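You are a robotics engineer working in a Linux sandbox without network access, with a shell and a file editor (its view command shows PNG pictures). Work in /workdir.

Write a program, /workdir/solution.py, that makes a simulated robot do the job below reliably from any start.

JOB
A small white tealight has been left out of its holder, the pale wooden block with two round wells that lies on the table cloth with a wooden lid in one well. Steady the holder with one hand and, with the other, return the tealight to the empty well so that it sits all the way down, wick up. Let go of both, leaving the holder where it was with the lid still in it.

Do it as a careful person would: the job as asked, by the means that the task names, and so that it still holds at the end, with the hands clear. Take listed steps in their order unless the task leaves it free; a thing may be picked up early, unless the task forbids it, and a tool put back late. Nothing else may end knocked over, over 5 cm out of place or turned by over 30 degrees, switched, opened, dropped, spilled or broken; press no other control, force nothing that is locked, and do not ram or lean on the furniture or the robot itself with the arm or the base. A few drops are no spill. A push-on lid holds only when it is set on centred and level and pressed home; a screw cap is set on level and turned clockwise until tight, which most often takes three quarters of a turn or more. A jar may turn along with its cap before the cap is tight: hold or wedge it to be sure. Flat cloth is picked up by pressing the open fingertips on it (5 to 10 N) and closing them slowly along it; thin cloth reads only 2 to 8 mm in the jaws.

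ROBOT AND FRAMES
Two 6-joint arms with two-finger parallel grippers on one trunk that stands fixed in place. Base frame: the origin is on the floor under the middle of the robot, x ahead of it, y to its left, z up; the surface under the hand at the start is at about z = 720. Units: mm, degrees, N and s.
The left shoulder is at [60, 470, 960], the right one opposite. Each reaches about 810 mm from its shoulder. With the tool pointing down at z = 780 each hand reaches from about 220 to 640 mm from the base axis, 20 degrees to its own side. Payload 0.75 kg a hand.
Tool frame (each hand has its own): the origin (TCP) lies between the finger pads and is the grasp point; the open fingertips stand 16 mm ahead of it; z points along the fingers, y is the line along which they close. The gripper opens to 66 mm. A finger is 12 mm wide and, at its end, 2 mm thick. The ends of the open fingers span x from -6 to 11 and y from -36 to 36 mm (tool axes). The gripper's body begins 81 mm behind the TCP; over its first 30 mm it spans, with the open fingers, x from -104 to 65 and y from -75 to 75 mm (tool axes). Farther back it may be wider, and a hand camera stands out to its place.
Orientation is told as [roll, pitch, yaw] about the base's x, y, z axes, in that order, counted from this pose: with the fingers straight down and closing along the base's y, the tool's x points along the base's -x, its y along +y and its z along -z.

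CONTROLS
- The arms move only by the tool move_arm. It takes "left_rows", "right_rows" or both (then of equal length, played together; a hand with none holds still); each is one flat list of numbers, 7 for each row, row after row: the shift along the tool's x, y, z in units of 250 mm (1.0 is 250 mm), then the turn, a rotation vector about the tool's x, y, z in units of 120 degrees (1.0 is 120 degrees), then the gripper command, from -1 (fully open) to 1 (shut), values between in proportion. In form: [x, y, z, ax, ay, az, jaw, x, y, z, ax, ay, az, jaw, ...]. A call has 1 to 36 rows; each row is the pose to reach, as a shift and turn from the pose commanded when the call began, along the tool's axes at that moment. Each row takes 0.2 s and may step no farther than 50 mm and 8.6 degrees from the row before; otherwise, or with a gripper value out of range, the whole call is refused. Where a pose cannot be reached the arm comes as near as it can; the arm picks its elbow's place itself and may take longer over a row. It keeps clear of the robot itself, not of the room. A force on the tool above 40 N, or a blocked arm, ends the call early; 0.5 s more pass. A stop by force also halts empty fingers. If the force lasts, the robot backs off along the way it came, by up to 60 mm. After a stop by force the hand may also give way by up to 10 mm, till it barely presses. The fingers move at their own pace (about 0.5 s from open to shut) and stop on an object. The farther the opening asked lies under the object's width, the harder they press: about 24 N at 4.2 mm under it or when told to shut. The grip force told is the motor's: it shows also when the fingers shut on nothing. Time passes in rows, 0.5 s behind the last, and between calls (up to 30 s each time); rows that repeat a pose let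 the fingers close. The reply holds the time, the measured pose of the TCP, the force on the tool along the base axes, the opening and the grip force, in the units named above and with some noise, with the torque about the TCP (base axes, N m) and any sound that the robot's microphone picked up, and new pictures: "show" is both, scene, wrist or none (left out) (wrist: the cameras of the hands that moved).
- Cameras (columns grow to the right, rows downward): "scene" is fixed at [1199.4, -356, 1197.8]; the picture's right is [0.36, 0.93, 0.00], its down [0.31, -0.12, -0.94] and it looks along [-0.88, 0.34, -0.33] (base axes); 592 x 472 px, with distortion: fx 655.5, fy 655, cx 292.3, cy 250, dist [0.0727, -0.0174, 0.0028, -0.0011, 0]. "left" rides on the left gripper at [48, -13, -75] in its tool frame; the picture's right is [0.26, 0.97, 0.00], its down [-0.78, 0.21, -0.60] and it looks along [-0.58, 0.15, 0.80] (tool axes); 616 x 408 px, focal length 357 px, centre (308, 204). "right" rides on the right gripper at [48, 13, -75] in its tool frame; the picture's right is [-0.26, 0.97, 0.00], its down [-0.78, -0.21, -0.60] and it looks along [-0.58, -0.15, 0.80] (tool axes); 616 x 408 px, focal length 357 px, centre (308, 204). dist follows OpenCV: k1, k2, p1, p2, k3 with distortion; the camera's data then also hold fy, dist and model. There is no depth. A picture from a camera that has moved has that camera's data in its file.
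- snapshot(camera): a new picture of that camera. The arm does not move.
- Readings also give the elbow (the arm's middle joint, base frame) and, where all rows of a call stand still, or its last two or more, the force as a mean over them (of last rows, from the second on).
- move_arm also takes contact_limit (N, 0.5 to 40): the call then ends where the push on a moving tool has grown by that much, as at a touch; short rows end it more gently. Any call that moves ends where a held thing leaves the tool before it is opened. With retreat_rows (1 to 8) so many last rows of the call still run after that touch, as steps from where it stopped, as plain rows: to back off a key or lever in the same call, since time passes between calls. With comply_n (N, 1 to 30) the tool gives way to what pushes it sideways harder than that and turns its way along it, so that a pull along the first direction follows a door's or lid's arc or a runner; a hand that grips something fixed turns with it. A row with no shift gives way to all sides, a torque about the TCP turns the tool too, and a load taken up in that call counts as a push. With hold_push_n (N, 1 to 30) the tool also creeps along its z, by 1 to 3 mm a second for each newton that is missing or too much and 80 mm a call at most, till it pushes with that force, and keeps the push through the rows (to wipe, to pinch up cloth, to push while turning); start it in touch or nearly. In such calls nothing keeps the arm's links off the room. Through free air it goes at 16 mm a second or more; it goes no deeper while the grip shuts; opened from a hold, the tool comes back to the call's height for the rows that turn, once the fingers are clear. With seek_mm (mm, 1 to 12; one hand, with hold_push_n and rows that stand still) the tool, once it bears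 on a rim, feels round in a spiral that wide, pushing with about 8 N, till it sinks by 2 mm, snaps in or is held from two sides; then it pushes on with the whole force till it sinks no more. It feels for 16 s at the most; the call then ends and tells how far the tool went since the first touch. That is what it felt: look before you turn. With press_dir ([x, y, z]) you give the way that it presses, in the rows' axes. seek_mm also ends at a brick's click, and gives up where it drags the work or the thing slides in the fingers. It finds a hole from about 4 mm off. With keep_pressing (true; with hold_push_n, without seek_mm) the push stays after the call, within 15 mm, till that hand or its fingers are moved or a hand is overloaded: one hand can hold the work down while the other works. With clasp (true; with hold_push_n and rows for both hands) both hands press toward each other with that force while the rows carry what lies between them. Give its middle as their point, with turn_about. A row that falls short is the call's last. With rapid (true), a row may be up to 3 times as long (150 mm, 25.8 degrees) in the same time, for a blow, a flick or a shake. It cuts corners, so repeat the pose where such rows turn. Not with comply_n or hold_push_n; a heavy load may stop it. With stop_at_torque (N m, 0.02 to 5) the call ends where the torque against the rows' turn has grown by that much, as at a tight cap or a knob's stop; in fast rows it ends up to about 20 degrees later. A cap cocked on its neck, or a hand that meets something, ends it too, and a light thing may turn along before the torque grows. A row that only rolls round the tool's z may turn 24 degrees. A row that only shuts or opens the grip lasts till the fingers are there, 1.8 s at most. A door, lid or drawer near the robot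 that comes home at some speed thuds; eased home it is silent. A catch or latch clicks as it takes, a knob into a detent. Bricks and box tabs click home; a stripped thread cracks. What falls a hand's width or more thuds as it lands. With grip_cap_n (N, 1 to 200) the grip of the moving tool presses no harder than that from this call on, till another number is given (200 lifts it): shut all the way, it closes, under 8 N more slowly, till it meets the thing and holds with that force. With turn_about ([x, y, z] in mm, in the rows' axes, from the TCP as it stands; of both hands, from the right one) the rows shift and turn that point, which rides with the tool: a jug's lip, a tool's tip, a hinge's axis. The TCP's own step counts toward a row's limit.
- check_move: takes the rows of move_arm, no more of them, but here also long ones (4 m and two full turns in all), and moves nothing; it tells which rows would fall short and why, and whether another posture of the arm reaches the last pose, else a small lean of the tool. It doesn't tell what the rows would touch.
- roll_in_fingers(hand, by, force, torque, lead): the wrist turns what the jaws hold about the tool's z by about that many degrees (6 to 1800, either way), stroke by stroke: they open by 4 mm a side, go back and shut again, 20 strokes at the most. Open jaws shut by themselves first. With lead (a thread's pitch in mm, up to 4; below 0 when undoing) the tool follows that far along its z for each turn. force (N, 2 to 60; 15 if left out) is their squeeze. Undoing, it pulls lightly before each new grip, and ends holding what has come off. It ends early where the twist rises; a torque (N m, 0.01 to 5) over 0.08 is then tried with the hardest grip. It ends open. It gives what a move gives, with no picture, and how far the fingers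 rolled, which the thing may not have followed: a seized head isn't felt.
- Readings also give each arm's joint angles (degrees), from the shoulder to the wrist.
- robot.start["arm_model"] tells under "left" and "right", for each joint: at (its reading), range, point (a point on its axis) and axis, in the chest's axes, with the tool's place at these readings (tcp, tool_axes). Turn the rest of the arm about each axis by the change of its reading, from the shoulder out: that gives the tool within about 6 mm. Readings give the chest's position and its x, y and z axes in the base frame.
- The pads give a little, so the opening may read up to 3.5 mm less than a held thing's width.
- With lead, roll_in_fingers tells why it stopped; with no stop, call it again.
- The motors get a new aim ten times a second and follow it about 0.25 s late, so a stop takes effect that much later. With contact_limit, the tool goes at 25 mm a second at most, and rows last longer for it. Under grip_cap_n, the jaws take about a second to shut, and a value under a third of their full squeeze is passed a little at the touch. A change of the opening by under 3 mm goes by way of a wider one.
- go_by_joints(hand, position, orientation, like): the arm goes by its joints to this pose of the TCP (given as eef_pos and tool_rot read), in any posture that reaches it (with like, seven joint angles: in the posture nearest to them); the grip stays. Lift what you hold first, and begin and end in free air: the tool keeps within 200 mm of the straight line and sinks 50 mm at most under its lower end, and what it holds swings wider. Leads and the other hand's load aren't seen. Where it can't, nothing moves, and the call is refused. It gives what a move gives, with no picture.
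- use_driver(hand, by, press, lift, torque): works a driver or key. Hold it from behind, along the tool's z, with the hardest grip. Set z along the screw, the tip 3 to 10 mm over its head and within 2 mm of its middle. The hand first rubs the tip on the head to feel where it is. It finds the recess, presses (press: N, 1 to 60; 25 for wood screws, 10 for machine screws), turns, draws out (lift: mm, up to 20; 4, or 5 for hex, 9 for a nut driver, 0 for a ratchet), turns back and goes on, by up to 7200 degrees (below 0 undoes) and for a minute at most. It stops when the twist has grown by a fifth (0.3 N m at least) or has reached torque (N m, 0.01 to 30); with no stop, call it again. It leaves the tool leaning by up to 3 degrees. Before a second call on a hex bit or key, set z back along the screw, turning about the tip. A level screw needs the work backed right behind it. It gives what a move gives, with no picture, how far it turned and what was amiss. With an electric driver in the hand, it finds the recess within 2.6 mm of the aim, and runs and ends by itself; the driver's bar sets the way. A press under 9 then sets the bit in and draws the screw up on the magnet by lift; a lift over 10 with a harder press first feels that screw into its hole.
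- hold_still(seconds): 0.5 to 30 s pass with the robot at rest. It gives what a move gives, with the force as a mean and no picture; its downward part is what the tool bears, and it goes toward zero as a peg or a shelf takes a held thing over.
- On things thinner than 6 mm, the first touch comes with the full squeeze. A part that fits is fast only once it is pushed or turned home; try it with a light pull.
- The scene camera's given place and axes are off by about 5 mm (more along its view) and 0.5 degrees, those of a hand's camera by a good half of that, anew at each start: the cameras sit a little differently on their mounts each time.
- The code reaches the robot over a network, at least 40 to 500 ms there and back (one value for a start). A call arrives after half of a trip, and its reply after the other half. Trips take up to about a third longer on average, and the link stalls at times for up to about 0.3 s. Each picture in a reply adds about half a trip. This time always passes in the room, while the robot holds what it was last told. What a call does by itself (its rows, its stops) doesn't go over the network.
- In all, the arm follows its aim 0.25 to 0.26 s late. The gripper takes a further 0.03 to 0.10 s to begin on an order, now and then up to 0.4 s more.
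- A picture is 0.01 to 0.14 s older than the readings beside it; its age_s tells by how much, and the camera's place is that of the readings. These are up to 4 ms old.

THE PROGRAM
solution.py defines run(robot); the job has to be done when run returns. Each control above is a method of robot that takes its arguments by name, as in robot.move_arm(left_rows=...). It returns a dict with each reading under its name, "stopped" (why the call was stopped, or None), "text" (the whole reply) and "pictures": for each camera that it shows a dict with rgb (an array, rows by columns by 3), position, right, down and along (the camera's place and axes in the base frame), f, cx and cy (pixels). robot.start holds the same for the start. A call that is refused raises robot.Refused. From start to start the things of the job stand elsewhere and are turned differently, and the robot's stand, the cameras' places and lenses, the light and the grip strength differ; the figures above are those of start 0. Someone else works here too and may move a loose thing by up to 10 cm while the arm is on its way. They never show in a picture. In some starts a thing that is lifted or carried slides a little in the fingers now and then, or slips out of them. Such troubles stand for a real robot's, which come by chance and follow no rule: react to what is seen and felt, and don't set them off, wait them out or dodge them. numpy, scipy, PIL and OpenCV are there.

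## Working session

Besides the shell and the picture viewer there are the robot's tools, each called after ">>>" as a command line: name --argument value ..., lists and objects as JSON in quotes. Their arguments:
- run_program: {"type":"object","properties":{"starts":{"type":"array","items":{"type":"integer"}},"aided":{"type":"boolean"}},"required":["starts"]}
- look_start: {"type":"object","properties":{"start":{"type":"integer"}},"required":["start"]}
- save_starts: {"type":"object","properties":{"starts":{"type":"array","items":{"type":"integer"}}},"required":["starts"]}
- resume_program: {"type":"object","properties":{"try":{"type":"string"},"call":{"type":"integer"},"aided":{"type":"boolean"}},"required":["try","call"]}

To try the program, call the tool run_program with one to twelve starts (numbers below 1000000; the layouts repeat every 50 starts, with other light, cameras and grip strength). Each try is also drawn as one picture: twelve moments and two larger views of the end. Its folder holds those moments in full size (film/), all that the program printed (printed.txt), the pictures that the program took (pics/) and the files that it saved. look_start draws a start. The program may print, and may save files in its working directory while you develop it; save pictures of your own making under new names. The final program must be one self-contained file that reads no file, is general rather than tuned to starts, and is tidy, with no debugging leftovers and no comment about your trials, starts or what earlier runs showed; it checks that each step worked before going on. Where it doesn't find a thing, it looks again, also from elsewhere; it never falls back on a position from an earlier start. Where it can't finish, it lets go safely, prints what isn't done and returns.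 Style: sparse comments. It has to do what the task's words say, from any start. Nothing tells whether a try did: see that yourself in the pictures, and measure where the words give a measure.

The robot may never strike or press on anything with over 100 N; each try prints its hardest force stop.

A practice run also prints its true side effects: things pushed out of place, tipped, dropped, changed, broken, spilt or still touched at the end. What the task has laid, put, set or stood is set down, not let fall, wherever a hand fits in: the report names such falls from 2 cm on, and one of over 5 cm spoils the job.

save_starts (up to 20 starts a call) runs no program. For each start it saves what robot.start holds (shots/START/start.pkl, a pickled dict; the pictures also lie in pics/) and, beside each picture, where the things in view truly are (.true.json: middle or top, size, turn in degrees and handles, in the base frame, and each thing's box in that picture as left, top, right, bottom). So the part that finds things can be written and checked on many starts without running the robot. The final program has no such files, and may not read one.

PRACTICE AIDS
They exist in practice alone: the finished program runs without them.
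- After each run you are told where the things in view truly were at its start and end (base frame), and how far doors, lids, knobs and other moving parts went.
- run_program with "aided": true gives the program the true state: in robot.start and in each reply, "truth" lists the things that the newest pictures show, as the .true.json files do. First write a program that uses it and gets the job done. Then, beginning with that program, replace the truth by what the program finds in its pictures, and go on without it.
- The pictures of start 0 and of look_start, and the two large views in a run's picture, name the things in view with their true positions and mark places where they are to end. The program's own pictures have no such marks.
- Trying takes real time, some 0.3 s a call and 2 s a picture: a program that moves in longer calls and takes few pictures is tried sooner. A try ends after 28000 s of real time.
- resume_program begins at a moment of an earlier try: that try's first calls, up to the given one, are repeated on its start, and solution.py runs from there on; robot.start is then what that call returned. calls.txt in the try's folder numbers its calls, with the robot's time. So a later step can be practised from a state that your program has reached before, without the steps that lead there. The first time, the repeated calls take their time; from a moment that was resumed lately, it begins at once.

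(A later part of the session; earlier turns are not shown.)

```bash
cd /workdir; cat dev/see.py; cat dev/wrap.py; cat dev/x3.py
```

```text
import copy
import itertools
from collections import namedtuple
from functools import partial

import cv2
import numpy as np
from scipy.ndimage import gaussian_filter1d
from scipy.spatial.transform import Rotation

TABLE_Z = 720.0
BLOCK = np.array([92.0, 45.0, 33.8])
BLOCK_ROUND = 1.0
WELL_R, WELL_X, WELL_DEPTH = 20.0, 22.0, 18.0
CUP_R, CUP_H, WAX_DROP, WICK_H = 19.0, 16.0, 2.0, 5.0
EX, EY, UP = np.eye(3)
LIGHT, WARM, BLUE = 0, 1, 2
SEARCH_X, SEARCH_Y = np.arange(200, 720, 1.5), np.arange(-300, 330, 1.5)

# A pose, the share of the visible edges that agree with it, and the share of the edges that are visible.
Fit = namedtuple('Fit', 'R t support seen', defaults=(0.0, 0.0))


def unit(v):
    return v / (np.linalg.norm(v, axis=-1, keepdims=True) + 1e-12)


def turn(rotvec_deg):
    return Rotation.from_rotvec(rotvec_deg, degrees=True).as_matrix()


def turn_of(R):
    return Rotation.from_matrix(R).as_rotvec(degrees=True)


def sample(image, uv):
    """Bilinear samples of a float image at points of any shape (..., 2)."""
    flat = uv.reshape(-1, 2).astype(np.float32)
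    grid = np.resize(flat, (len(flat) // 1024 + 1, 1024, 2))
    out = cv2.remap(image, grid, None, cv2.INTER_LINEAR, borderMode=cv2.BORDER_REPLICATE)
    return out.reshape(-1)[:len(flat)].reshape(uv.shape[:-1])


class View:
    """A picture and its camera, with colours taken relative to the cloth."""

    def __init__(self, pic, mount=None):
        self.C = np.array(pic['position'], float)
        self.R = Rotation.from_matrix(np.array([pic['right'], pic['down'], pic['along']], float).T).as_matrix()
        if mount is not None:
            self.C, self.R = self.C + self.R @ mount[0], self.R @ mount[1]
        self.f = np.array([pic['f'], pic.get('fy') or pic['f']], float)
        self.c = np.array([pic['cx'], pic['cy']]) - 0.5
        self.dist = pic.get('dist')
        rgb = cv2.GaussianBlur(np.asarray(pic['rgb'], np.float32), (0, 0), 0.6)
        self.size = np.array(rgb.shape[1::-1])
        rgb /= self.cloth_colour(rgb)
        self.light = rgb @ np.float32([0.3, 0.55, 0.15])
        self.warm = (rgb[..., 0] + rgb[..., 1]) / 2 - rgb[..., 2]
        self.red = rgb[..., 0] - rgb[..., 1]
        self.channels = [self.light, 1.5 * self.warm, np.ascontiguousarray(rgb[..., 2])]
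        dark = (self.light < 0.36) & (cv2.blur(self.warm, (3, 3)) < 0.18 * self.light + 0.01)
        dark = cv2.morphologyEx(dark.astype(np.uint8), cv2.MORPH_OPEN, np.ones((7, 7), np.uint8))
        self.hidden = cv2.dilate(dark, np.ones((5, 5), np.uint8)).astype(np.float32)

    def cloth_colour(self, rgb):
        u, v = np.meshgrid(np.arange(2, self.size[0], 5), np.arange(2, self.size[1], 5))
        P = self.on_plane(np.stack([u, v], -1).astype(float), TABLE_Z)
        near = (abs(P[..., 0] - 480) < 230) & (abs(P[..., 1]) < 280)
        px = rgb[v, u][near] if near.sum() > 150 else rgb[v, u].reshape(-1, 3)
        return np.maximum(np.median(px[px[:, 2] >= np.percentile(px[:, 2], 65)], 0), 20)

    def depth(self, P):
        return (P - self.C) @ self.R[:, 2]

    def project(self, P):
        q = (P - self.C) @ self.R
        xy = q[..., :2] / np.maximum(q[..., 2:], 1.0)
        if self.dist is not None:
            k1, k2, p1, p2, k3 = self.dist
            x, y = xy[..., 0], xy[..., 1]
            r2 = np.minimum(x * x + y * y, 1.5)
            xy = xy * (1 + r2 * (k1 + r2 * (k2 + r2 * k3)))[..., None] + np.stack(
                [2 * p1 * x * y + p2 * (r2 + 2 * x * x), p1 * (r2 + 2 * y * y) + 2 * p2 * x * y], -1)
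        return xy * self.f + self.c

    def on_plane(self, uv, z):
        xy = (uv - self.c) / self.f
        if self.dist is not None:
            xy = xy / (1 + self.dist[0] * (xy ** 2).sum(-1, keepdims=True))
        ray = np.concatenate([xy, np.ones_like(xy[..., :1])], -1) @ self.R.T
        return self.C + ray * ((z - self.C[2]) / np.minimum(ray[..., 2:], -1e-3))

    def without(self, outline):
        """The same view with the convex hull of some points masked out."""
        other = copy.copy(self)
        other.hidden = self.hidden.copy()
        hull = cv2.convexHull(np.round(np.clip(self.project(outline), -2000, 2000)).astype(np.int32))
        cv2.fillConvexPoly(other.hidden, hull, 1)
        cv2.polylines(other.hidden, [hull], True, 1, 5)
        return other

    def sees(self, uv):
        inside = ((uv > 2) & (uv < self.size - 3)).all(-1)
        return inside & (sample(self.hidden, uv) < 0.5)


def edge(points, along, outward, channel, sign, weight=1.0, pad=0.0):
    """Rows of a model's edge: point, tangent, outward way, channel, sign of the step, weight, rounding."""
    n = len(points)
    return np.c_[points, np.broadcast_to(along, (n, 3)), np.broadcast_to(outward, (n, 3)),
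                 np.tile([channel, sign, weight, pad], (n, 1))]


def arc(centre, radius, angles, channel, sign, weight=1.0):
    out = np.c_[np.cos(angles), np.sin(angles), np.zeros(len(angles))]
    return edge(centre + radius * out, np.cross(UP, out), out, channel, sign, weight)


def holder_edges(eye):
    """Origin in the middle of the top face, x along the block."""
    angles = np.linspace(0, 2 * np.pi, 48, endpoint=False)
    parts = [arc(s * WELL_X * EX, WELL_R, angles, LIGHT, 1) for s in (-1, 1) if unit(eye)[2] > 0.15]
    middle, half = -UP * BLOCK[2] / 2, BLOCK / 2 - BLOCK_ROUND
    axes = np.eye(3)
    for k in range(3):
        i, j = (k + 1) % 3, (k + 2) % 3
        for si in (-1, 1):
            for sj in (-1, 1):
                rel = eye - middle
                if (si * rel[i] > half[i]) == (sj * rel[j] > half[j]):
                    continue
                at = middle + si * half[i] * axes[i] + sj * half[j] * axes[j]
                steps = np.linspace(-1, 1, round(BLOCK[k] / 4))[:, None] * (half[k] - 2.5)
                weight = 0.4 if at[2] < -BLOCK[2] + 2 else 0.7
                parts.append(edge(at + steps * axes[k], axes[k], si * axes[i] + sj * axes[j],
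                                  WARM, -1, weight, BLOCK_ROUND))
    return np.vstack(parts)


def place_edges(view, E, R, t):
    P = E[:, :3] @ R.T + t
    uv = view.project(P)
    along = view.project(P + 0.5 * E[:, 3:6] @ R.T) - uv
    out = view.project(P + 0.5 * E[:, 6:9] @ R.T) - uv
    normal = unit(np.c_[-along[:, 1], along[:, 0]])
    normal *= np.where((normal * out).sum(1) < 0, -1, 1)[:, None]
    pad = E[:, 12] * view.f[0] / np.maximum(view.depth(P), 1)
    return P, uv + pad[:, None] * normal, normal


def match_edges(view, E, uv, normal, reach):
    """Offset along each normal to the nearest strong step of the right sign, and its strength."""
    steps = np.arange(-reach - 2, reach + 2.01, 0.5)
    side = np.c_[-normal[:, 1], normal[:, 0]]
    grid = (uv[:, None, None] + steps[None, :, None, None] * normal[:, None, None]
            + np.array([-1.2, 0, 1.2])[None, None, :, None] * side[:, None, None])
    profile = np.choose(E[:, 9, None].astype(int), [sample(image, grid).mean(2) for image in view.channels])
    slope = np.zeros_like(profile)
    slope[:, 2:-2] = (profile[:, 4:] + profile[:, 3:-1] - profile[:, 1:-3] - profile[:, :-4]) / 3
    slope = np.where(E[:, 10, None] == 0, gaussian_filter1d(abs(slope), 2.0, axis=1), slope * E[:, 10, None])
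    slope[sample(view.hidden, grid[:, :, 1]) > 0.5] = 0
    peak = np.zeros_like(slope, bool)
    peak[:, 3:-3] = (slope[:, 3:-3] >= slope[:, 2:-4]) & (slope[:, 3:-3] > slope[:, 4:-2])
    merit = np.where(peak, np.sqrt(np.maximum(slope, 0)) * np.exp(-0.5 * (steps / (reach + 1)) ** 2), 0)
    best = np.clip(merit.argmax(1), 1, len(steps) - 2)
    rows = np.arange(len(best))
    a, b, c = slope[rows, best - 1], slope[rows, best], slope[rows, best + 1]
    offset = steps[best] + 0.5 * np.clip(0.5 * (a - c) / np.minimum(a - 2 * b + c, -1e-6), -1, 1)
    return offset, np.where(merit.max(1) > 0, b, 0)


def slide_edges(view, E, uv, normal, reach):
    """The shift in the picture at which the model's edges meet most steps."""
    blur = max(1.0, reach / 14)
    k = np.arange(-reach, reach + 0.1, blur)
    shifts = np.stack(np.meshgrid(k, k), -1).reshape(-1, 2)
    total = np.zeros(len(shifts))
    for channel, image in enumerate(view.channels):
        use = E[:, 9] == channel
        if use.any():
            image = cv2.GaussianBlur(image, (0, 0), blur)
            at, n = uv[use] + shifts[:, None], normal[use] * blur
            step = (sample(image, at + n) - sample(image, at - n)) * view.sees(at)
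            step = np.where(E[use, 10] == 0, abs(step) / 2, step * E[use, 10])
            total += np.tanh(step / 0.08) @ E[use, 11]
    return shifts[np.argmax(total - 0.1 * total.max() * (shifts ** 2).sum(1) / reach ** 2)]


def fit_model(view, model, R, t, stiff, slide=0, reaches=(6, 4, 3, 2, 2)):
    """Fits a pose to the picture's edges; stiff is the 6 x 6 weight that holds it to the guess."""
    R0, t0 = R, t
    if slide:
        E = model(R.T @ (view.C - t))
        P, uv, normal = place_edges(view, E, R, t)
        t = t + view.R[:, :2] @ (slide_edges(view, E, uv, normal, slide) / view.f) * view.depth(t)
    for reach in reaches:
        E = model(R.T @ (view.C - t))
        P, uv, normal = place_edges(view, E, R, t)
        visible = view.sees(uv)
        offset, strength = match_edges(view, E, uv, normal, reach)
        weight = E[:, 11] * visible * np.clip((strength - 0.006) / 0.025, 0, 1)
        J = np.stack([((view.project(P + 0.1 * a) - view.project(P)) * normal).sum(1) * 10 for a in np.eye(3)], 1)
        J = np.c_[J, np.radians(np.cross(P - t, J))]
        drift = np.r_[t - t0, turn_of(R @ R0.T)]
        step = np.zeros(6)
        for scale in np.array([1.0, 0.6, 0.4, 0.3]) * reach:
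            w = weight / (1 + ((offset - J @ step) / scale) ** 2) ** 2
            A = J.T @ (J * w[:, None]) + stiff
            step = np.linalg.solve(A, J.T @ (w * offset) - stiff @ drift)
        R, t = turn(step[3:]) @ R, t + step[:3]
    agree = (abs(offset - J @ step) < 1.0) * weight
    return Fit(R, t, agree.sum() / max((E[:, 11] * visible).sum(), 1), visible.mean())


def best_of(fits):
    return max(fits, key=lambda fit: fit.support)


def stiffness(shift, tilt, spin):
    shift = np.broadcast_to(shift, 3)
    return np.diag(1 / np.array([*shift, tilt, tilt, spin], float) ** 2)


def finger_edges(eye):
    """The outline of the open fingers' ends in the tool frame."""
    parts = []
    for s in (-1, 1):
        back, front = np.array([-0.95, 32.7 * s, 15.75]), np.array([8.4, 32.9 * s, 16.25])
        k = np.linspace(2, 38, 12)[:, None]
        way = np.array([-0.36, 0.1 * s, -1])
        parts.append(edge(back + k * way, way, -EX, LIGHT, 1))
        parts.append(edge(np.linspace(back, front, 10)[1:-1], EX, UP, LIGHT, 1, 1.5))
        way = np.array([0.21, 0.4 * s, -1])
        parts.append(edge(front + [0, 1.55 * s, 0] + 0.9 * k * way, way, EX, LIGHT, 1))
    return np.vstack(parts)


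def fit_mount(pic, p, R):
    """The hand camera's place and axes in the tool frame, from where it sees the open fingers."""
    view = View(pic)
    view.hidden[:] = 0
    view.channels[LIGHT] = np.log(view.light + 0.08) / 2
    fits = []
    for nearer in (0, -5, 5):
        t = p + nearer * view.R[:, 2]
        fits.append(fit_model(view, finger_edges, R, t, stiffness(4, 0.4, 0.4), slide=36, reaches=(8, 6, 4, 3, 2, 2)))
    fit = best_of(fits)
    back = R @ fit.R.T
    return view.R.T @ (p + back @ (view.C - fit.t) - view.C), view.R.T @ back @ view.R, fit.support


def cup_edges(eye):
    """Origin in the middle of the tealight's rim, z along the wick."""
    facing = np.arctan2(eye[1], eye[0])
    graze = np.arccos(min(CUP_R / max(np.hypot(*eye[:2]), 1e-6), 1))
    close = np.linalg.norm(eye) < 135
    near = facing + np.linspace(-1, 1, 26) * max(graze - 0.1, 0.05)
    far = facing + np.pi + np.linspace(-1, 1, 30) * (np.pi - graze - 0.15)
    parts = [arc(0, CUP_R, far, LIGHT, 0 if close else 1)]
    if not close:
        back = facing + np.pi + np.linspace(-1, 1, 24) * (np.pi - graze - 0.55)
        parts.append(arc(-WAX_DROP * UP, CUP_R - 0.3, back, LIGHT, -1))
    if graze > 0.4:
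        parts.append(arc(0, CUP_R - 0.3, near, LIGHT, 0) if close else arc(0, CUP_R, near, LIGHT, -1, 0.6))
        parts.append(arc(-CUP_H * UP, CUP_R, near, BLUE, 0 if close else -1, 0.7))
        for a in (facing - graze, facing + graze):
            out = np.array([np.cos(a), np.sin(a), 0])
            wall = CUP_R * out - np.linspace(5, CUP_H - 1.5, 5)[:, None] * UP
            parts.append(edge(wall, UP, out, BLUE, 0 if close else -1, 0.5))
    return np.vstack(parts)


def cup_outline(fit):
    ring = arc(0, CUP_R, np.linspace(0, 2 * np.pi, 32), LIGHT, 0)[:, :3]
    return np.vstack([ring, ring - CUP_H * UP]) @ fit.R.T + fit.t


def wick_contrast(view, fit):
    """How much darker than the wax the wick is, and how far from white the wax is."""
    g = np.mgrid[-14:14.1:1, -14:14.1:1].reshape(2, -1).T
    g = g[np.hypot(*g.T) < 14]
    wax = view.project(np.c_[g, np.full(len(g), -WAX_DROP)] @ fit.R.T + fit.t)
    wax = wax[view.sees(wax)]
    if len(wax) < 100:
        return 0.0, 1.0
    level = np.median(sample(view.light, wax))
    stem = view.project(fit.t + (np.linspace(1.5, WICK_H - 1, 4) - WAX_DROP)[:, None] * fit.R[:, 2])
    scale = view.f[0] / view.depth(fit.t)
    shifts = np.mgrid[-2.5:2.6:0.25, -2.5:2.6:0.25].reshape(2, -1).T * scale
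    at = stem + shifts[:, None]
    wick = np.where(view.sees(at), sample(view.light, at), level).mean(1).min()
    tint = np.hypot(np.median(sample(view.warm, wax)), np.median(sample(view.red, wax)))
    return 1 - wick / level, max(tint / level, 0.7 - level)


def top_view(view, image, z):
    x, y = np.meshgrid(SEARCH_X, SEARCH_Y, indexing='ij')
    P = np.stack([x, y, np.full_like(x, z)], -1)
    uv = view.project(P)
    return sample(image, uv), view.sees(uv) & (view.depth(P) > 40)


def ring_peaks(response, z, count):
    peaks = np.argwhere((response == cv2.dilate(response, np.ones((13, 13), np.uint8))) & (response > 0))
    peaks = peaks[np.argsort(-response[tuple(peaks.T)])][:count]
    return [np.array([SEARCH_X[i], SEARCH_Y[j], z]) for i, j in peaks]


def ring_kernel(radius, width):
    x, y = np.meshgrid(*[np.arange(-18, 19) * 1.5] * 2, indexing='ij')
    r = np.hypot(x, y) + 1e-6
    ring = np.exp(-0.5 * ((r - radius) / width) ** 2)
    return (ring / ring.sum()).astype(np.float32), (x / r).astype(np.float32), (y / r).astype(np.float32)


def loose(view):
    """How freely a thing on the table may seem to lie in this camera."""
    return stiffness((40, 40, 3), 0.7, 20) if view.dist is not None else stiffness((40, 40, 15), 4, 20)


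def search_holder(view):
    z = TABLE_Z + BLOCK[2]
    light, valid = top_view(view, view.light, z)
    warm, _ = top_view(view, view.warm, z)
    gx, gy = np.gradient(cv2.GaussianBlur(light, (0, 0), 1))
    norm = valid * (warm > 0.06) / (np.hypot(gx, gy) + 0.02)
    ring, cx, cy = ring_kernel(WELL_R, 2.0)
    wells = cv2.filter2D(gx * norm, -1, ring * cx) + cv2.filter2D(gy * norm, -1, ring * cy)
    best = None
    for well in ring_peaks(wells, z, 4):
        angles = np.radians(np.arange(0, 360, 5))
        ways = np.c_[np.cos(angles), np.sin(angles), 0 * angles]
        others = (well + 2 * WELL_X * ways)[:, :2] - [SEARCH_X[0], SEARCH_Y[0]]
        k = np.argmax(sample(wells, others[:, ::-1] / 1.5))
        fit = fit_model(view, holder_edges, turn(np.degrees(angles[k]) * UP), well + WELL_X * ways[k], loose(view),
                        reaches=(9, 7, 5, 4, 3, 2, 2))
        if fit.support > 0.75 and fit.seen > 0.65 and (best is None or fit.support * fit.seen > best.support * best.seen):
            best = fit
    return best


def empty_side(view, fit):
    """Positive where the well at +x is the empty one: its far wall stays dark all the way down."""
    eye = fit.R.T @ (view.C - fit.t)
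    levels = []
    for s in (1, -1):
        g = np.mgrid[-17:17.1:1, -17:17.1:1].reshape(2, -1).T
        g = g[np.hypot(*g.T) < 17]
        lid = np.c_[g + [s * WELL_X, 0], np.full(len(g), -8.0)]
        mouth = lid + (eye - lid) * (8 / (eye[2] + 8))
        uv = view.project(lid[np.hypot(mouth[:, 0] - s * WELL_X, mouth[:, 1]) < WELL_R - 2] @ fit.R.T + fit.t)
        uv = uv[view.sees(uv)] if len(uv) else uv
        if len(uv) < 40:
            return 0.0
        levels.append(np.mean(sample(view.light + 2 * view.red, uv)))
    return levels[1] - levels[0]


def cup_quality(view, fit):
    wick, tint = wick_contrast(view, fit)
    need = min(0.07 * view.f[0] / view.depth(fit.t), 0.2)
    return fit.support * min(wick / need, 1) * (tint < 0.13) * (fit.seen > 0.6)


def search_cup(view, ground=TABLE_Z):
    z = ground + CUP_H
    light, valid = top_view(view, view.light, z - 1)
    colour, _ = top_view(view, cv2.blur(np.hypot(view.warm, view.red), (3, 3)), z - 1)
    valid = cv2.erode((valid & (colour < 0.12) & (cv2.blur(light, (5, 5)) > 0.5)).astype(np.uint8), np.ones((3, 3)))
    detail = cv2.GaussianBlur(light, (0, 0), 0.6) - cv2.GaussianBlur(light, (0, 0), 1.6)
    detail = np.tanh((detail / 0.03) ** 2) * valid
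    response = cv2.filter2D(detail, -1, ring_kernel(CUP_R - 0.5, 1.8)[0] - 0.7 * ring_kernel(12, 1.5)[0]
                            + 0.15 * ring_kernel(0, 2.5)[0])
    best, quality = None, 0.5
    for t in ring_peaks(response, z, 6):
        scale = view.f[0] / view.depth(t)
        fit = fit_model(view, cup_edges, np.eye(3), t, loose(view), slide=max(5, 5 * scale), reaches=(5, 4, 3, 2, 2))
        if cup_quality(view, fit) > quality:
            best, quality = fit, cup_quality(view, fit)
    return best


def holder_distance(fit, points):
    """Distance of points from the block; below zero inside it."""
    beyond = abs((points - fit.t) @ fit.R + BLOCK[2] / 2 * UP) - BLOCK / 2
    return np.linalg.norm(np.maximum(beyond, 0), axis=-1) + np.minimum(beyond.max(-1), 0)


def well_of(holder):
    return holder.t + WELL_X * holder.R[:, 0]


def sunk_cup_edges(eye):
    far = np.arctan2(eye[1], eye[0]) + np.pi + np.linspace(-2, 2, 40)
    return arc(0, CUP_R, far, BLUE, -1)


def is_bare(view, holder):
    """Whether the holder's top shows as wood all round the wells."""
    g = np.mgrid[-44:44.1:1, -20.5:20.6:1].reshape(2, -1).T
    g = g[np.hypot(abs(g[:, 0]) - WELL_X, g[:, 1]) > WELL_R + 1.2]
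    uv = view.project(np.c_[g, np.zeros(len(g))] @ holder.R.T + holder.t)
    pale = sample(view.warm, uv) < 0.1 * sample(view.light, uv)
    return (pale & view.sees(uv)).mean() < 0.015


def is_seated(view, holder):
    """Whether a tealight stands wick up on the floor of the well."""
    up = holder.R[:, 2]
    seat = well_of(holder) - (WELL_DEPTH - CUP_H) * up
    fit = fit_model(view, sunk_cup_edges, holder.R, seat, stiffness((1, 1, 6), 2, 20), reaches=(10, 7, 5, 3, 2, 2))
    return bool(is_bare(view, holder) and cup_quality(view, fit) > 0.5 and (fit.t - seat) @ up < 2.5)


def tin_edges(eye):
    """The tealight's outline in any pose and against any ground; origin in its middle."""
    facing = np.arctan2(eye[1], eye[0])
    graze = np.arccos(min(CUP_R / max(np.hypot(*eye[:2]), 1e-6), 1))
    angles = np.linspace(-np.pi, np.pi, 48, endpoint=False)
    parts = []
    for s in (-1, 1):
        shown = angles if s * eye[2] > CUP_H / 2 else angles[abs(angles) < graze]
        parts.append(arc(s * CUP_H / 2 * UP, CUP_R, facing + shown, BLUE, 0))
        out = np.array([np.cos(facing + s * graze), np.sin(facing + s * graze), 0])
        if graze > 0.4:
            parts.append(edge(CUP_R * out + np.linspace(-6, 6, 6)[:, None] * UP, UP, out, BLUE, 0))
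    return np.vstack(parts)


def search_cocked(view, holder):
    """A tealight that is caught aslant in the well's mouth; origin in its middle."""
    up = holder.R[:, 2]
    blue = cv2.GaussianBlur(view.channels[BLUE], (0, 0), 2)
    guesses = []
    for tilt, way, height in itertools.product(range(10, 71, 10), np.radians(range(0, 360, 15)), (2.5, -2)):
        R, t = holder.R @ turn(tilt * np.array([np.cos(way), np.sin(way), 0])), well_of(holder) + height * up

        def model(eye, R=R, t=t):
            E = tin_edges(eye)
            return E[(E[:, :3] @ R.T + t - holder.t) @ up > 0.5]

        _, uv, normal = place_edges(view, model(R.T @ (view.C - t)), R, t)
        step = abs(sample(blue, uv + 2.5 * normal) - sample(blue, uv - 2.5 * normal))
        guesses.append(((np.tanh(step / 0.1) * view.sees(uv)).sum() / (len(uv) + 20), model, R, t))
    guesses.sort(key=lambda guess: -guess[0])
    fit = best_of(fit_model(view, *guess[1:], stiffness(1.5, 6, 6), reaches=(7, 5, 3, 2, 2)) for guess in guesses[:10])
    return fit if fit.support > 0.45 else None


# ---- dev wrapper
import pickle as _pk, traceback as _tb, time as _time
np.set_printoptions(precision=1, suppress=True, linewidth=200)
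_LOG = []; _TR = []; _print = print
def print(*a):
    line = ' '.join(str(x) for x in a); _TR.append(line)
    if not line.startswith(('[', '   ')) or 'STOP' in line: _print(line[:230])
class _Rec:
    def __init__(s, robot):
        s.r = robot; s.start = robot.start; s.Refused = robot.Refused; s.n = 0
    def __getattr__(s, name):
        def call(**kw):
            r = getattr(s.r, name)(**kw); s.n += 1
            slim = dict(r); slim['pictures'] = {k: {a: b for a, b in p.items() if a != 'rgb'} for k, p in r['pictures'].items()}
            _LOG.append((name, kw, slim))
            if r.get('stopped'): print('   STOP', s.n, r['stopped'])
            t = r.get('truth')
            if t:
                o = [(x['name'][:3], x['centre'], x['tilt']) for x in t if x['name'] in ('tealight', 'wooden holder block')]
                if o != getattr(s, 'o', None): print('      truth', s.n, o)
                s.o = o
            return r
        return call
def _spy(cls, name, fmt):
    f = getattr(cls, name)
    def g(self, *a, **k):
        r = f(self, *a, **k); print(f'[{self.robot.n}] {name}', fmt(self, r, *a, **k)); return r
    setattr(cls, name, g)
def _f(x): return None if x is None else f'{x.t} ax {x.R[:2, 2] * 57.3} {x.support:.2f}/{x.seen:.2f}'
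_spy(Job, 'go', lambda s, r, arm, p, R, *a, **k: f'{arm.name} {p} miss {arm.p - p} {turn_of(arm.R @ R.T)} q5 {arm.q[4]:.0f}')
_spy(Job, 'set_jaws', lambda s, r, arm, w, **k: f'{arm.name} {w} -> {arm.width}')
_spy(Job, 'see_in_hand', lambda s, r: f'{_f(s.in_hand)} sup {r[1].support:.2f} w {s.carrier.width}')
_spy(Job, 'bring_over_well', lambda s, r, *a, **k: f'{a} FOOT {r[0]} tilt {r[1]:.1f} H {_f(s.holder_by[s.picker])}')
_spy(Job, 'inspect_holder', lambda s, r: _f(r[1]))
_spy(Job, 'search_holder', lambda s, r, v: _f(r))
_spy(Job, 'sight_cup', lambda s, r, *a: _f(r))
_spy(Job, 'close_in', lambda s, r, *a: _f(r))
_spy(Job, 'find', lambda s, r, *a: f'{a[1]} {_f(r)}')
_spy(Job, 'enter_well', lambda s, r: r)
_spy(Job, 'plan_grip', lambda s, r, *a: r)
_spy(Job, 'level_cup', lambda s, r, c: _f(c))
_seated = is_seated
def is_seated(view, holder):
    up = holder.R[:, 2]; seat = well_of(holder) - (WELL_DEPTH - CUP_H) * up
    fit = fit_model(view, sunk_cup_edges, holder.R, seat, stiffness((1, 1, 6), 2, 20), reaches=(10, 7, 5, 3, 2, 2))
    r = _seated(view, holder); print('   seated', r, (fit.t - seat) @ holder.R, f'{fit.support:.2f}', np.array(wick_contrast(view, fit)) * 100); return r
_run = run
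def run(robot):
    rec = _Rec(robot)
    try: _run(rec)
    except Exception: _tb.print_exc(); print(_tb.format_exc())
    finally:
        st = dict(robot.start); st['pictures'] = {k: {a: b for a, b in p.items() if a != 'rgb'} for k, p in st['pictures'].items()}
        _pk.dump((st, _LOG), open('log.pkl', 'wb')); open('trace.txt', 'w').write('\n'.join(_TR) + '\n')

_LAY=[(337,59),(373,40),(508,2),(398,103),(435,163),(389,155),(499,2),(453,96),(357,25),(461,29),(459,26),(325,106),(535,46),(567,49),(525,100),(494,85),(346,-13),(536,82),(495,132),(339,164)]
def _layout(start):
    st=start['truth']; c=[x for x in st if x['name']=='tealight'][0]['centre']
    return int(np.argmin([np.hypot(c[0]-a,c[1]-b) for a,b in _LAY]))
_DROPS=[(-8,4,16),(-5,2.2,10),(-2.6,.8,5.5),(0,-3.5,3),(3,0,3),(0,3.5,3),(-14,2,18),(6,0,14),(-25,0,18),(14,0,12),(-1.8,0,2),(0,-16,12)]
_insert=Job.insert
def _drop(job):
    Job.insert=_insert
    d=_DROPS[_layout(job.robot.start)%12]; arm=job.picker
    job.bring_over_well((d[0]-3,d[1]+1,d[2]+8),15); f=job.bring_over_well(d)[0]; print('DROP',d,f)
    job.set_jaws(arm,52,look=True); job.carrier=None
    raise Setback('dropped')
Job.insert=_drop
```

```bash
cd /workdir; ls runs/014_start111; head -150 runs/014_start111/trace.txt | cut -c1-220
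```

```text
calls.txt
film
film.png
log.pkl
pics
printed.txt
solution.py
trace.txt
      truth 1 [('woo', [420.0, -100.0, 736.0], 0), ('tea', [325.0, 106.0, 728.0], 0)]
[1] search_holder [ 431.9 -101.6  743.4] ax [-0.3 -0.8] 1.00/1.00
[1] find holder [ 431.9 -101.6  743.4] ax [-0.3 -0.8] 1.00/1.00
[2] go right [ 431.3 -217.8  808. ] miss [-1.3  1.4 -0.4] [0.1 0.2 0.1] q5 54
[2] search_holder [ 424.  -104.5  742.8] ax [-1.  2.] 0.99/0.91
[3] go right [ 420.8 -180.4  779.8] miss [ 1.  -0.4 -1.3] [-0.2  0.1 -0.1] q5 46
[4] go right [ 420.  -155.1  757.3] miss [ 0.3 -0.6 -0.1] [-0.1  0.2 -0.2] q5 44
[5] go right [ 419.4 -139.   742.4] miss [-0.2 -1.  -1.2] [-0.  -0.3  0.1] q5 44
[5] close_in [ 419.6 -103.6  745.8] ax [-1.  2.] 1.00/1.00
      truth 6 [('woo', [421.0, -100.0, 737.0], 0), ('tea', [325.0, 106.0, 728.0], 0)]
[6] set_jaws right 0 -> 44.4
      truth 7 [('woo', [421.0, -99.0, 737.0], 0), ('tea', [325.0, 106.0, 728.0], 0)]
[7] go left [382.1 -23.  820.1] miss [ 0.9  2.1 -5.9] [0.7 0.2 0.2] q5 26
[7] search_holder [426.9 -96.3 749.8] ax [ 1.1 -0.1] 0.98/0.95
[8] go left [409.2 -48.6 795.8] miss [-0.5  0.6 -2.5] [ 0.2  0.2 -0.1] q5 29
[8] inspect_holder [426.9 -95.6 751.4] ax [ 1.1 -0.2] 0.98/0.91
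   seated False [-0.2  0.2 -5.1] 0.06 [21.8 38.6]
[8] plan_grip (np.float64(33.0), 0, 58)
[9] go left [298.6 162.4 808.4] miss [ 0.5 -1.8  4.3] [-0.6 -0.8 -0.5] q5 -0
[9] sight_cup [330.8 111.3 733.5] ax [-0.1 -0.2] 0.93/1.00
[9] plan_grip (np.float64(33.0), 0, 58)
      truth 10 [('woo', [421.0, -99.0, 737.0], 0), ('tea', [341.0, 175.0, 728.0], 0)]
[10] go left [308.7 140.6 785.2] miss [ 0.1 -0.3  0.8] [0.2 0.4 0.7] q5 -4
Looking again: the tealight is no longer where it was
[11] set_jaws left 58 -> 58.1
[12] go left [309.9 139.4 820. ] miss [-0.1  2.1 -1.7] [0.2 0.4 0.2] q5 2
[13] go left [409.2 -47.9 797.5] miss [-3.5 -0.5 -6.4] [ 0.4  0.4 -0.3] q5 29
[13] inspect_holder [426.5 -95.5 751.4] ax [ 1.1 -0.1] 0.94/0.93
   seated False [ 0.2 -0.4 -2.7] 0.06 [19.3 40.3]
[13] plan_grip (np.float64(33.0), -15, 58)
[14] go left [288.6 167.2 808.5] miss [ 1.7 -1.2  4.5] [-0.2 -0.5 -0.4] q5 -0
[15] go left [296.3 230.5 809.7] miss [-0.4 -0.2  0.4] [-0.7  0.   0.1] q5 -5
[15] sight_cup [348.7 181.8 733.5] ax [-0.  -0.3] 0.94/1.00
[15] plan_grip (np.float64(33.0), -15, 58)
[16] go left [330.4 213.5 785.3] miss [ 0.3 -0.7  0.9] [0.  0.2 0.2] q5 -14
[17] go left [344.8 196.3 765.5] miss [ 0.   0.4 -0.6] [0.3 0.2 0. ] q5 -14
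[18] go left [348.3 188.4 752.5] miss [-0.2  0.4 -1.5] [ 0.  -0.2  0.2] q5 -15
[19] go left [349.5 186.  745.1] miss [-0.2 -1.3 -0.5] [-0.2  0.  -0.2] q5 -16
[19] close_in [352.  182.2 735.9] ax [-1.1 -0.8] 0.87/0.87
      truth 20 [('woo', [421.0, -99.0, 737.0], 0), ('tea', [342.0, 175.0, 729.0], 0)]
[20] set_jaws left 0 -> 36.7
[20] see_in_hand [2.4 0.8 8.9] ax [-31.4   0. ] 0.00/0.00 sup 0.94 w 36.7
      truth 21 [('woo', [421.0, -99.0, 737.0], 0), ('tea', [339.0, 177.0, 777.0], 1)]
[21] go left [350.7 184.6 795. ] miss [-2.2  0.5 -0.7] [ 0.2  0.3 -0.7] q5 -12
[21] see_in_hand [1.9 0.5 9.3] ax [-31.3  -0.3] 0.00/0.00 sup 0.91 w 36.7
      truth 22 [('woo', [421.0, -99.0, 737.0], 0), ('tea', [399.0, -48.0, 771.0], 3)]
[22] go left [410.6 -76.6 796.6] miss [-4.  31.5 -5.3] [ 0.1  1.  -1.3] q5 -27
[22] see_in_hand [ 2.2  0.6 10. ] ax [-30.5  -0.5] 0.00/0.00 sup 0.79 w 36.5
Looking again: the well cannot be made out past the tealight
      truth 23 [('woo', [421.0, -99.0, 737.0], 0), ('tea', [400.0, -48.0, 771.0], 3)]
[23] go left [406.6 -45.1 791.4] miss [ 0.1 -0.5 -0. ] [-0.  -0.  -0.1] q5 -27
      truth 24 [('woo', [421.0, -99.0, 737.0], 0), ('tea', [362.0, -35.0, 773.0], 3)]
[24] go left [344.3 -28.9 794.1] miss [25.2 -3.6  0. ] [-0.9  0.4  0. ] q5 -21
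      truth 25 [('woo', [421.0, -99.0, 737.0], 0), ('tea', [348.0, -31.0, 746.0], 3)]
[25] go left [343.5 -28.9 753.3] miss [11.8  0.4 13.9] [-0.5  0.3 -0.8] q5 -17
      truth 26 [('woo', [421.0, -99.0, 737.0], 0), ('tea', [342.0, -29.0, 730.0], 3)]
[26] go left [343.3 -28.8 744.3] miss [6.4 2.  7. ] [-0.2  0.4 -1.2] q5 -15
      truth 27 [('woo', [421.0, -99.0, 737.0], 0), ('tea', [342.0, -29.0, 728.0], 0)]
[27] set_jaws left 56 -> 55.7
[28] go left [349.8 -27.1 821.4] miss [-0.2 -2.5  3.5] [-0.5  0.3 -0.5] q5 -23
[29] go left [408.9 -47.8 797.5] miss [-17.7   8.6   5.3] [-1.4  1.4 -1.7] q5 -26
[29] inspect_holder [ 431.4 -101.9  756.8] ax [0.1 1.5] 0.97/0.95
   seated False [-0.3  0.1  5.4] 0.10 [12.9 42.9]
[29] plan_grip (np.float64(33.0), 0, 58)
[30] go left [310.5  29.4 810.4] miss [0.1 0.8 3.1] [-0.8  1.  -0.2] q5 -14
[30] sight_cup [351.7 -31.1 739.9] ax [-0.8  1.4] 0.92/1.00
[30] plan_grip (np.float64(33.0), 0, 58)
[31] go left [332.5   1.9 790.6] miss [-0.2  0.5 -1.5] [-0.6  0.8 -0.1] q5 -9
[32] go left [343.5 -14.3 768.4] miss [-10.9  16.5  20.8] [-0.5  0.8 -0.3] q5 -9
[33] go left [348.2 -22.5 756.2] miss [ 1.1 -0.9 -0.4] [-1.   0.7  0. ] q5 -9
[34] go left [349.5 -24.2 748.9] miss [ 0.3  0.2 -0.9] [-0.4  0.9  0.1] q5 -8
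[34] close_in [351.9 -28.2 739.6] ax [-0.7  1.7] 0.86/0.89
      truth 35 [('woo', [421.0, -99.0, 737.0], 0), ('tea', [342.0, -29.0, 729.0], 0)]
[35] set_jaws left 0 -> 36.7
[35] see_in_hand [1.  0.5 9.3] ax [-31.3  -1.2] 0.00/0.00 sup 0.89 w 36.7
      truth 36 [('woo', [421.0, -99.0, 737.0], 0), ('tea', [341.0, -28.0, 779.0], 0)]
[36] go left [350.3 -24.3 798.1] miss [-1.9  0.3 -0.1] [ 0.   0.4 -0.4] q5 -14
[36] see_in_hand [0.8 1.  9.2] ax [-31.1  -0.7] 0.00/0.00 sup 0.76 w 36.7
      truth 37 [('woo', [421.0, -99.0, 737.0], 0), ('tea', [350.0, -32.0, 778.0], 0)]
[37] go left [426.9 -67.1 796.1] miss [-70.4  39.9   1.4] [-0.8 -0.9 -6.3] q5 -14
[37] see_in_hand [0.6 1.2 9.4] ax [-31.   -0.6] 0.00/0.00 sup 0.77 w 36.7
[37] bring_over_well ((-8, 4, 16), 15) FOOT [-79.5 -36.4  18.3] tilt 1.3 H [ 434.3 -100.5  756.7] ax [0.2 1.5] 0.98/0.42
      truth 38 [('woo', [421.0, -99.0, 737.0], 0), ('tea', [386.0, -48.0, 776.0], 0)]
      truth 39 [('woo', [421.0, -99.0, 737.0], 0), ('tea', [400.0, -56.0, 775.0], 1)]
[39] go left [429.6 -69.3 790.2] miss [-22.8  18.1   4.6] [-0.7 -0.3 -4.1] q5 -23
[39] see_in_hand [0.9 0.3 9.3] ax [-31.   -0.9] 0.00/0.00 sup 0.92 w 36.7
[39] bring_over_well ((-5, 2.2, 10),) FOOT [-31.1  -6.   14.9] tilt 0.5 H [ 431.6 -100.7  756.9] ax [0.1 1.6] 0.97/0.28
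      truth 40 [('woo', [421.0, -99.0, 737.0], 0), ('tea', [408.0, -62.0, 772.0], 1)]
[40] go left [427.9 -72.  786. ] miss [-14.   14.4   6. ] [-0.4 -0.5 -4.1] q5 -25
[40] see_in_hand [0.9 0.8 9.4] ax [-31.  -1.] 0.00/0.00 sup 0.87 w 36.7
[40] bring_over_well ((-2.6, 0.8, 5.5),) FOOT [-22.1  -3.   12.2] tilt 0.5 H [ 431.7 -100.9  756.5] ax [0.1 1.5] 0.85/0.24
      truth 41 [('woo', [421.0, -99.0, 737.0], 0), ('tea', [413.0, -66.0, 769.0], 1)]
[41] go left [427.8 -74.3 782.2] miss [-8.4 12.9  6.7] [-0.4 -0.4 -3.8] q5 -25
[41] see_in_hand [0.9 0.8 9.4] ax [-31.  -1.] 0.00/0.00 sup 0.89 w 36.7
[41] bring_over_well ((-1, 0, 2),) FOOT [-15.6  -0.3   8.7] tilt 0.5 H [ 431.4 -100.6  756.8] ax [0.1 1.5] 0.89/0.22
      truth 42 [('woo', [421.0, -99.0, 737.0], 0), ('tea', [417.0, -69.0, 768.0], 1)]
[42] go left [427.5 -74.  782.5] miss [-3.7  9.3  5.4] [-0.4 -0.4 -3.8] q5 -26
[42] see_in_hand [0.9 0.4 9.3] ax [-31.1  -0.9] 0.00/0.00 sup 0.93 w 36.7
[42] bring_over_well ((-1, 0, 2),) FOOT [-10.7   1.8   7.3] tilt 0.5 H [ 431.  -101.   757.2] ax [0.  1.4] 0.94/0.22
      truth 43 [('woo', [421.0, -99.0, 737.0], 0), ('tea', [421.0, -70.0, 765.0], 1)]
[43] go left [427.4 -74.3 782.8] miss [0.1 8.6 2.3] [-0.6 -0.1 -3.1] q5 -27
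[43] see_in_hand [1.  0.4 9.4] ax [-31.1  -0.8] 0.00/0.00 sup 0.94 w 36.7
[43] bring_over_well ((-1, 0, 2),) FOOT [-7.1  4.4  4.3] tilt 0.6 H [ 430.6 -100.4  757.2] ax [0.1 1.4] 0.93/0.24
      truth 44 [('woo', [421.0, -99.0, 737.0], 0), ('tea', [422.0, -70.0, 765.0], 1)]
[44] go left [427.  -73.7 783. ] miss [1.3 7.6 2. ] [-0.6 -0.1 -3. ] q5 -27
[44] see_in_hand [1.  0.6 9.4] ax [-31.1  -0.9] 0.00/0.00 sup 0.95 w 36.7
[44] bring_over_well ((-1, 0, 2),) FOOT [-6.2  4.9  4.1] tilt 0.6 H [ 430.7 -100.3  757.2] ax [0.1 1.3] 0.88/0.25
      truth 45 [('woo', [421.0, -99.0, 737.0], 0), ('tea', [423.0, -71.0, 763.0], 1)]
[45] go left [427.3 -74.3 779.1] miss [1.7 7.3 4. ] [-0.2  0.1 -3.1] q5 -28
[45] see_in_hand [0.8 0.7 9.6] ax [-31.   -0.8] 0.00/0.00 sup 0.94 w 36.7
[45] bring_over_well ((-0.3, 0, -2.0), 1.5) FOOT [-5.1  5.2  2.2] tilt 0.4 H [ 430.6 -100.3  757.2] ax [0.1 1.4] 0.94/0.25
[45] enter_well False
      truth 46 [('woo', [421.0, -99.0, 737.0], 0), ('tea', [423.0, -71.0, 777.0], 1)]
[46] go left [429.  -67.  797.1] miss [ 0.4  0.  -0.5] [-0.1  0.  -0.1] q5 -29
      truth 47 [('woo', [421.0, -99.0, 737.0], 0), ('tea', [425.0, -70.0, 779.0], 1)]
[47] go left [426.2 -65.2 796.9] miss [ 4.6 -0.1  1.7] [-0.7 -0.1 -3.3] q5 -29
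[47] see_in_hand [0.6 0.5 9.5] ax [-31.1  -1.2] 0.00/0.00 sup 0.93 w 36.7
[47] bring_over_well ((-8, 4, 16), 15) FOOT [-5.5  7.4 18.3] tilt 0.7 H [ 430.6 -100.8  756.9] ax [0.5 1.4] 0.86/0.38
      truth 48 [('woo', [421.0, -99.0, 737.0], 0), ('tea', [427.0, -70.0, 777.0], 1)]
[48] go left [426.6 -69.1 790.5] miss [6.6 2.9 6.1] [-0.5 -0.8 -4. ] q5 -29
[48] see_in_hand [0.9 0.6 9.5] ax [-31.1  -1.1] 0.00/0.00 sup 0.94 w 36.7
[48] bring_over_well ((-5, 2.2, 10),) FOOT [-3.7  9.1 16.6] tilt 0.9 H [ 430.6 -100.9  756.4] ax [0.6 1.4] 0.84/0.38
      truth 49 [('woo', [421.0, -99.0, 737.0], 0), ('tea', [427.0, -70.0, 776.0], 1)]
[49] go left [426.8 -72.3 785.7] miss [6.3 6.6 9.5] [-0.4 -0.8 -4. ] q5 -29
[49] see_in_hand [0.6 0.5 9.6] ax [-31.1  -1.1] 0.00/0.00 sup 0.92 w 36.7
[49] bring_over_well ((-2.6, 0.8, 5.5),) FOOT [-3.8  9.3 15.3] tilt 1.0 H [ 430.4 -100.7  756.5] ax [0.8 1.3] 0.87/0.38
      truth 50 [('woo', [421.0, -99.0, 737.0], 0), ('tea', [427.0, -70.0, 772.0], 1)]
[50] go left [426.7 -73.8 782.3] miss [6.5 8.2 9.2] [-0.3 -0.8 -4. ] q5 -29
[50] see_in_hand [1.2 0.8 9.7] ax [-31.2  -0.8] 0.00/0.00 sup 1.00 w 36.7
[50] bring_over_well ((-1, 0, 2),) FOOT [-4.2  9.5 11. ] tilt 0.5 H [ 430.5 -100.5  756.6] ax [0.7 1.3] 0.86/0.35
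[51] go left [426.8 -74.  782.8] miss [6.7 8.3 8.7] [-0.5 -0.5 -3.5] q5 -29
[51] see_in_hand [1.1 0.8 9.8] ax [-31.2  -0.9] 0.00/0.00 sup 0.99 w 36.7
[51] bring_over_well ((-1, 0, 2),) FOOT [-3.9  9.7 11. ] tilt 0.6 H [ 430.6 -100.5  756.5] ax [0.7 1.3] 0.81/0.36
      truth 52 [('woo', [421.0, -99.0, 737.0], 0), ('tea', [428.0, -71.0, 769.0], 1)]
[52] go left [426.9 -74.  782.8] miss [7.3 7.7 5.7] [-0.5 -0.7 -3.5] q5 -28
[52] see_in_hand [0.7 0.6 9.6] ax [-31.2  -0.8] 0.00/0.00 sup 0.96 w 36.7
[52] bring_over_well ((-1, 0, 2),) FOOT [-2.9 10.   8.2] tilt 0.7 H [ 430.7 -100.7  756.7] ax [0.7 1.3] 0.86/0.34
      truth 53 [('woo', [421.0, -99.0, 737.0], 0), ('tea', [429.0, -72.0, 767.0], 1)]
[53] go left [426.9 -73.9 782.6] miss [8.1 6.5 4. ] [-0.5 -0.6 -3.3] q5 -28
[53] see_in_hand [0.9 0.6 9.5] ax [-31.1  -1. ] 0.00/0.00 sup 0.92 w 36.7
[53] bring_over_well ((-1, 0, 2),) FOOT [-1.7 10.1  6.4] tilt 0.8 H [ 430.5 -100.6  756.6] ax [0.7 1.3] 0.87/0.33
      truth 54 [('woo', [421.0, -99.0, 737.0], 0), ('tea', [429.0, -71.0, 765.0], 1)]
[54] go left [427.3 -74.6 778.6] miss [7.6 7.5 6.3] [-0.4 -0.6 -3.6] q5 -28
[54] see_in_hand [0.7 0.7 9.5] ax [-31.1  -0.8] 0.00/0.00 sup 0.96 w 36.7
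[54] bring_over_well ((-0.3, 0, -2.0), 1.5) FOOT [-1.6 10.2  4.6] tilt 0.5 H [ 430.4 -100.3  756.8] ax [0.7 1.3] 0.85/0.33
[54] enter_well False
      truth 55 [('woo', [421.0, -99.0, 737.0], 0), ('tea', [429.0, -71.0, 780.0], 1)]
[55] go left [434.9 -67.1 798.9] miss [-0.3  0.1  0.3] [-0.1 -0.1 -0.1] q5 -30
      truth 56 [('woo', [421.0, -99.0, 737.0], 0), ('tea', [428.0, -71.0, 780.0], 1)]
[56] go left [426.3 -65.2 796.4] miss [ 7.9 -1.3  2.8] [-0.4 -0.3 -3.8] q5 -30
```

```bash
cd /workdir; cat dev/pic.py; cat dev/jl.py; cat dev/feet.sh; cat dev/hand.sh
```

```text
import sys; sys.path.insert(0,'dev')
from jl import *
_C={}
def call_pic(run,n,cam):
    if run not in _C: _C[run]=(pickle.load(open(run+'/log.pkl','rb')),{f:json.load(open(f[:-4]+'.json')) for f in sorted(glob.glob(run+'/pics/*.png'))})
    (st,log),J=_C[run]
    if n==0: return load(f'{run}/pics/000_{cam}.png')
    k=sum(cam in r['pictures'] for _,_,r in log[:n]); assert cam in log[n-1][2]['pictures']
    fs=[f for f in J if f.endswith(cam+'.png')]; p=load(fs[k]); p['file']=fs[k]; return p
def mount(run,cam):
    call_pic(run,0,cam); st=_C[run][0][0]; A=M.Arm(cam,st); return M.fit_mount(call_pic(run,0,cam),A.p,A.R)[:2]
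def view(run,n,cam='left'): return M.View(call_pic(run,n,cam),None if cam=='scene' else mount(run,cam))
def overlay(run,n,cam,fits,zoom=1):
    p=call_pic(run,n,cam); V=view(run,n,cam); im=cv2.resize(np.ascontiguousarray(p['rgb'][...,::-1]),None,fx=zoom,fy=zoom,interpolation=cv2.INTER_CUBIC)
    for model,f in fits:
        E=model(f.R.T@(V.C-f.t)); P,uv,nn=M.place_edges(V,E,f.R,f.t)
        for u,s in zip(uv,V.sees(uv)): cv2.circle(im,tuple(np.round((u+.5)*zoom*8-4).astype(int)),8,(0,255,0) if s else (255,0,0),-1,cv2.LINE_AA,3)
    cv2.putText(im,f'{run[5:]} {n}',(4,14),0,.5,(255,0,255),1)
    return im
if __name__=='__main__':
    ims=[]
    for a in sys.argv[2:]:
        n,_,cam=a.partition(':'); im=overlay(sys.argv[1],int(n),cam or 'left',[]); ims.append(cv2.copyMakeBorder(im,0,max(0,480-im.shape[0]),0,max(0,640-im.shape[1]),0)[:480,:640])
    mont(ims,2)
import sys; sys.path.insert(0,'dev'); sys.path.insert(0,'.')
from tools import *
import importlib.util
def core():
    src=open('dev/see.py').read()+open('dev/act.py').read(); import types; m=types.ModuleType('core'); exec(src,m.__dict__); return m
M=core()
def joint_log(run,name):
    st,log=pickle.load(open(run+'/log.pkl','rb')); A=M.Arm(name,st); p,R=A.p.copy(),A.R.copy(); out=[]; q0=A.q.copy()
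    for n,(fn,kw,r) in enumerate(log,1):
        if name+'_eef_pos' not in r: continue
        moved=name+'_rows' in kw
        if moved:
            row=np.array(kw[name+'_rows'][-7:]); p,R=p+R@row[:3]*250,R@M.turn(row[3:6]*120)
        A.read(r); d=np.r_[p-A.p,M.turn_of(R@A.R.T)]
        e=np.linalg.solve(A.jacobian(A.q),d); e=np.linalg.solve(A.jacobian(A.q+e/2),d)
        tau=A.jacobian(A.q).T@np.r_[np.array(r[name+'_contact_force'])*1e-3,np.radians(r[name+'_ft_torque'])]*57.3
        out.append(dict(n=n,moved=moved,q=A.q.copy(),dq=A.q-q0,e=e,d=d,tau=tau,F=np.array(r[name+'_contact_force']),stopped=r['stopped'],p=A.p.copy())); q0=A.q.copy()
    return out
if __name__=='__main__':
    np.set_printoptions(precision=2,suppress=True,linewidth=220,formatter={'float':lambda x:f'{x:6.2f}'})
    for o in joint_log(sys.argv[1],sys.argv[2]):
        if o['moved'] and int(sys.argv[3])<=o['n']<=int(sys.argv[4]): print(f"{o['n']:3d}",'dq',o['dq'],'e',o['e'],'tau',o['tau'])
for d in "$@"; do echo $d; grep -E "FOOT|enter_well|Looking|STOP" $d/trace.txt | sed -E 's/\] bring_over_well .*FOOT//; s/ H .*//; s/tilt/t/' | cut -c1-70 | tr '\n' ' ' | tr -s ' ' | sed 's/enter_well \(True\|False\)/\1\n/g'; echo; done
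for d in "$@"; do echo -n "${d#runs/}: "; grep see_in_hand $d/trace.txt | python3 -c "
import sys,re,numpy as np
last=None
for l in sys.stdin:
    m=re.match(r'\[(\d+)\] see_in_hand \[(.*?)\] ax \[(.*?)\].*sup (\S+) w (\S+)',l); v=np.array((m[2]+' '+m[3]).split(),float)
    if last is None or abs(v-last)[:3].max()>1.3 or abs(v-last)[3:].max()>2 or float(m[4])<.75: print(m[1],v,m[4],m[5],end=' | ')
    last=v
print()"; done
```

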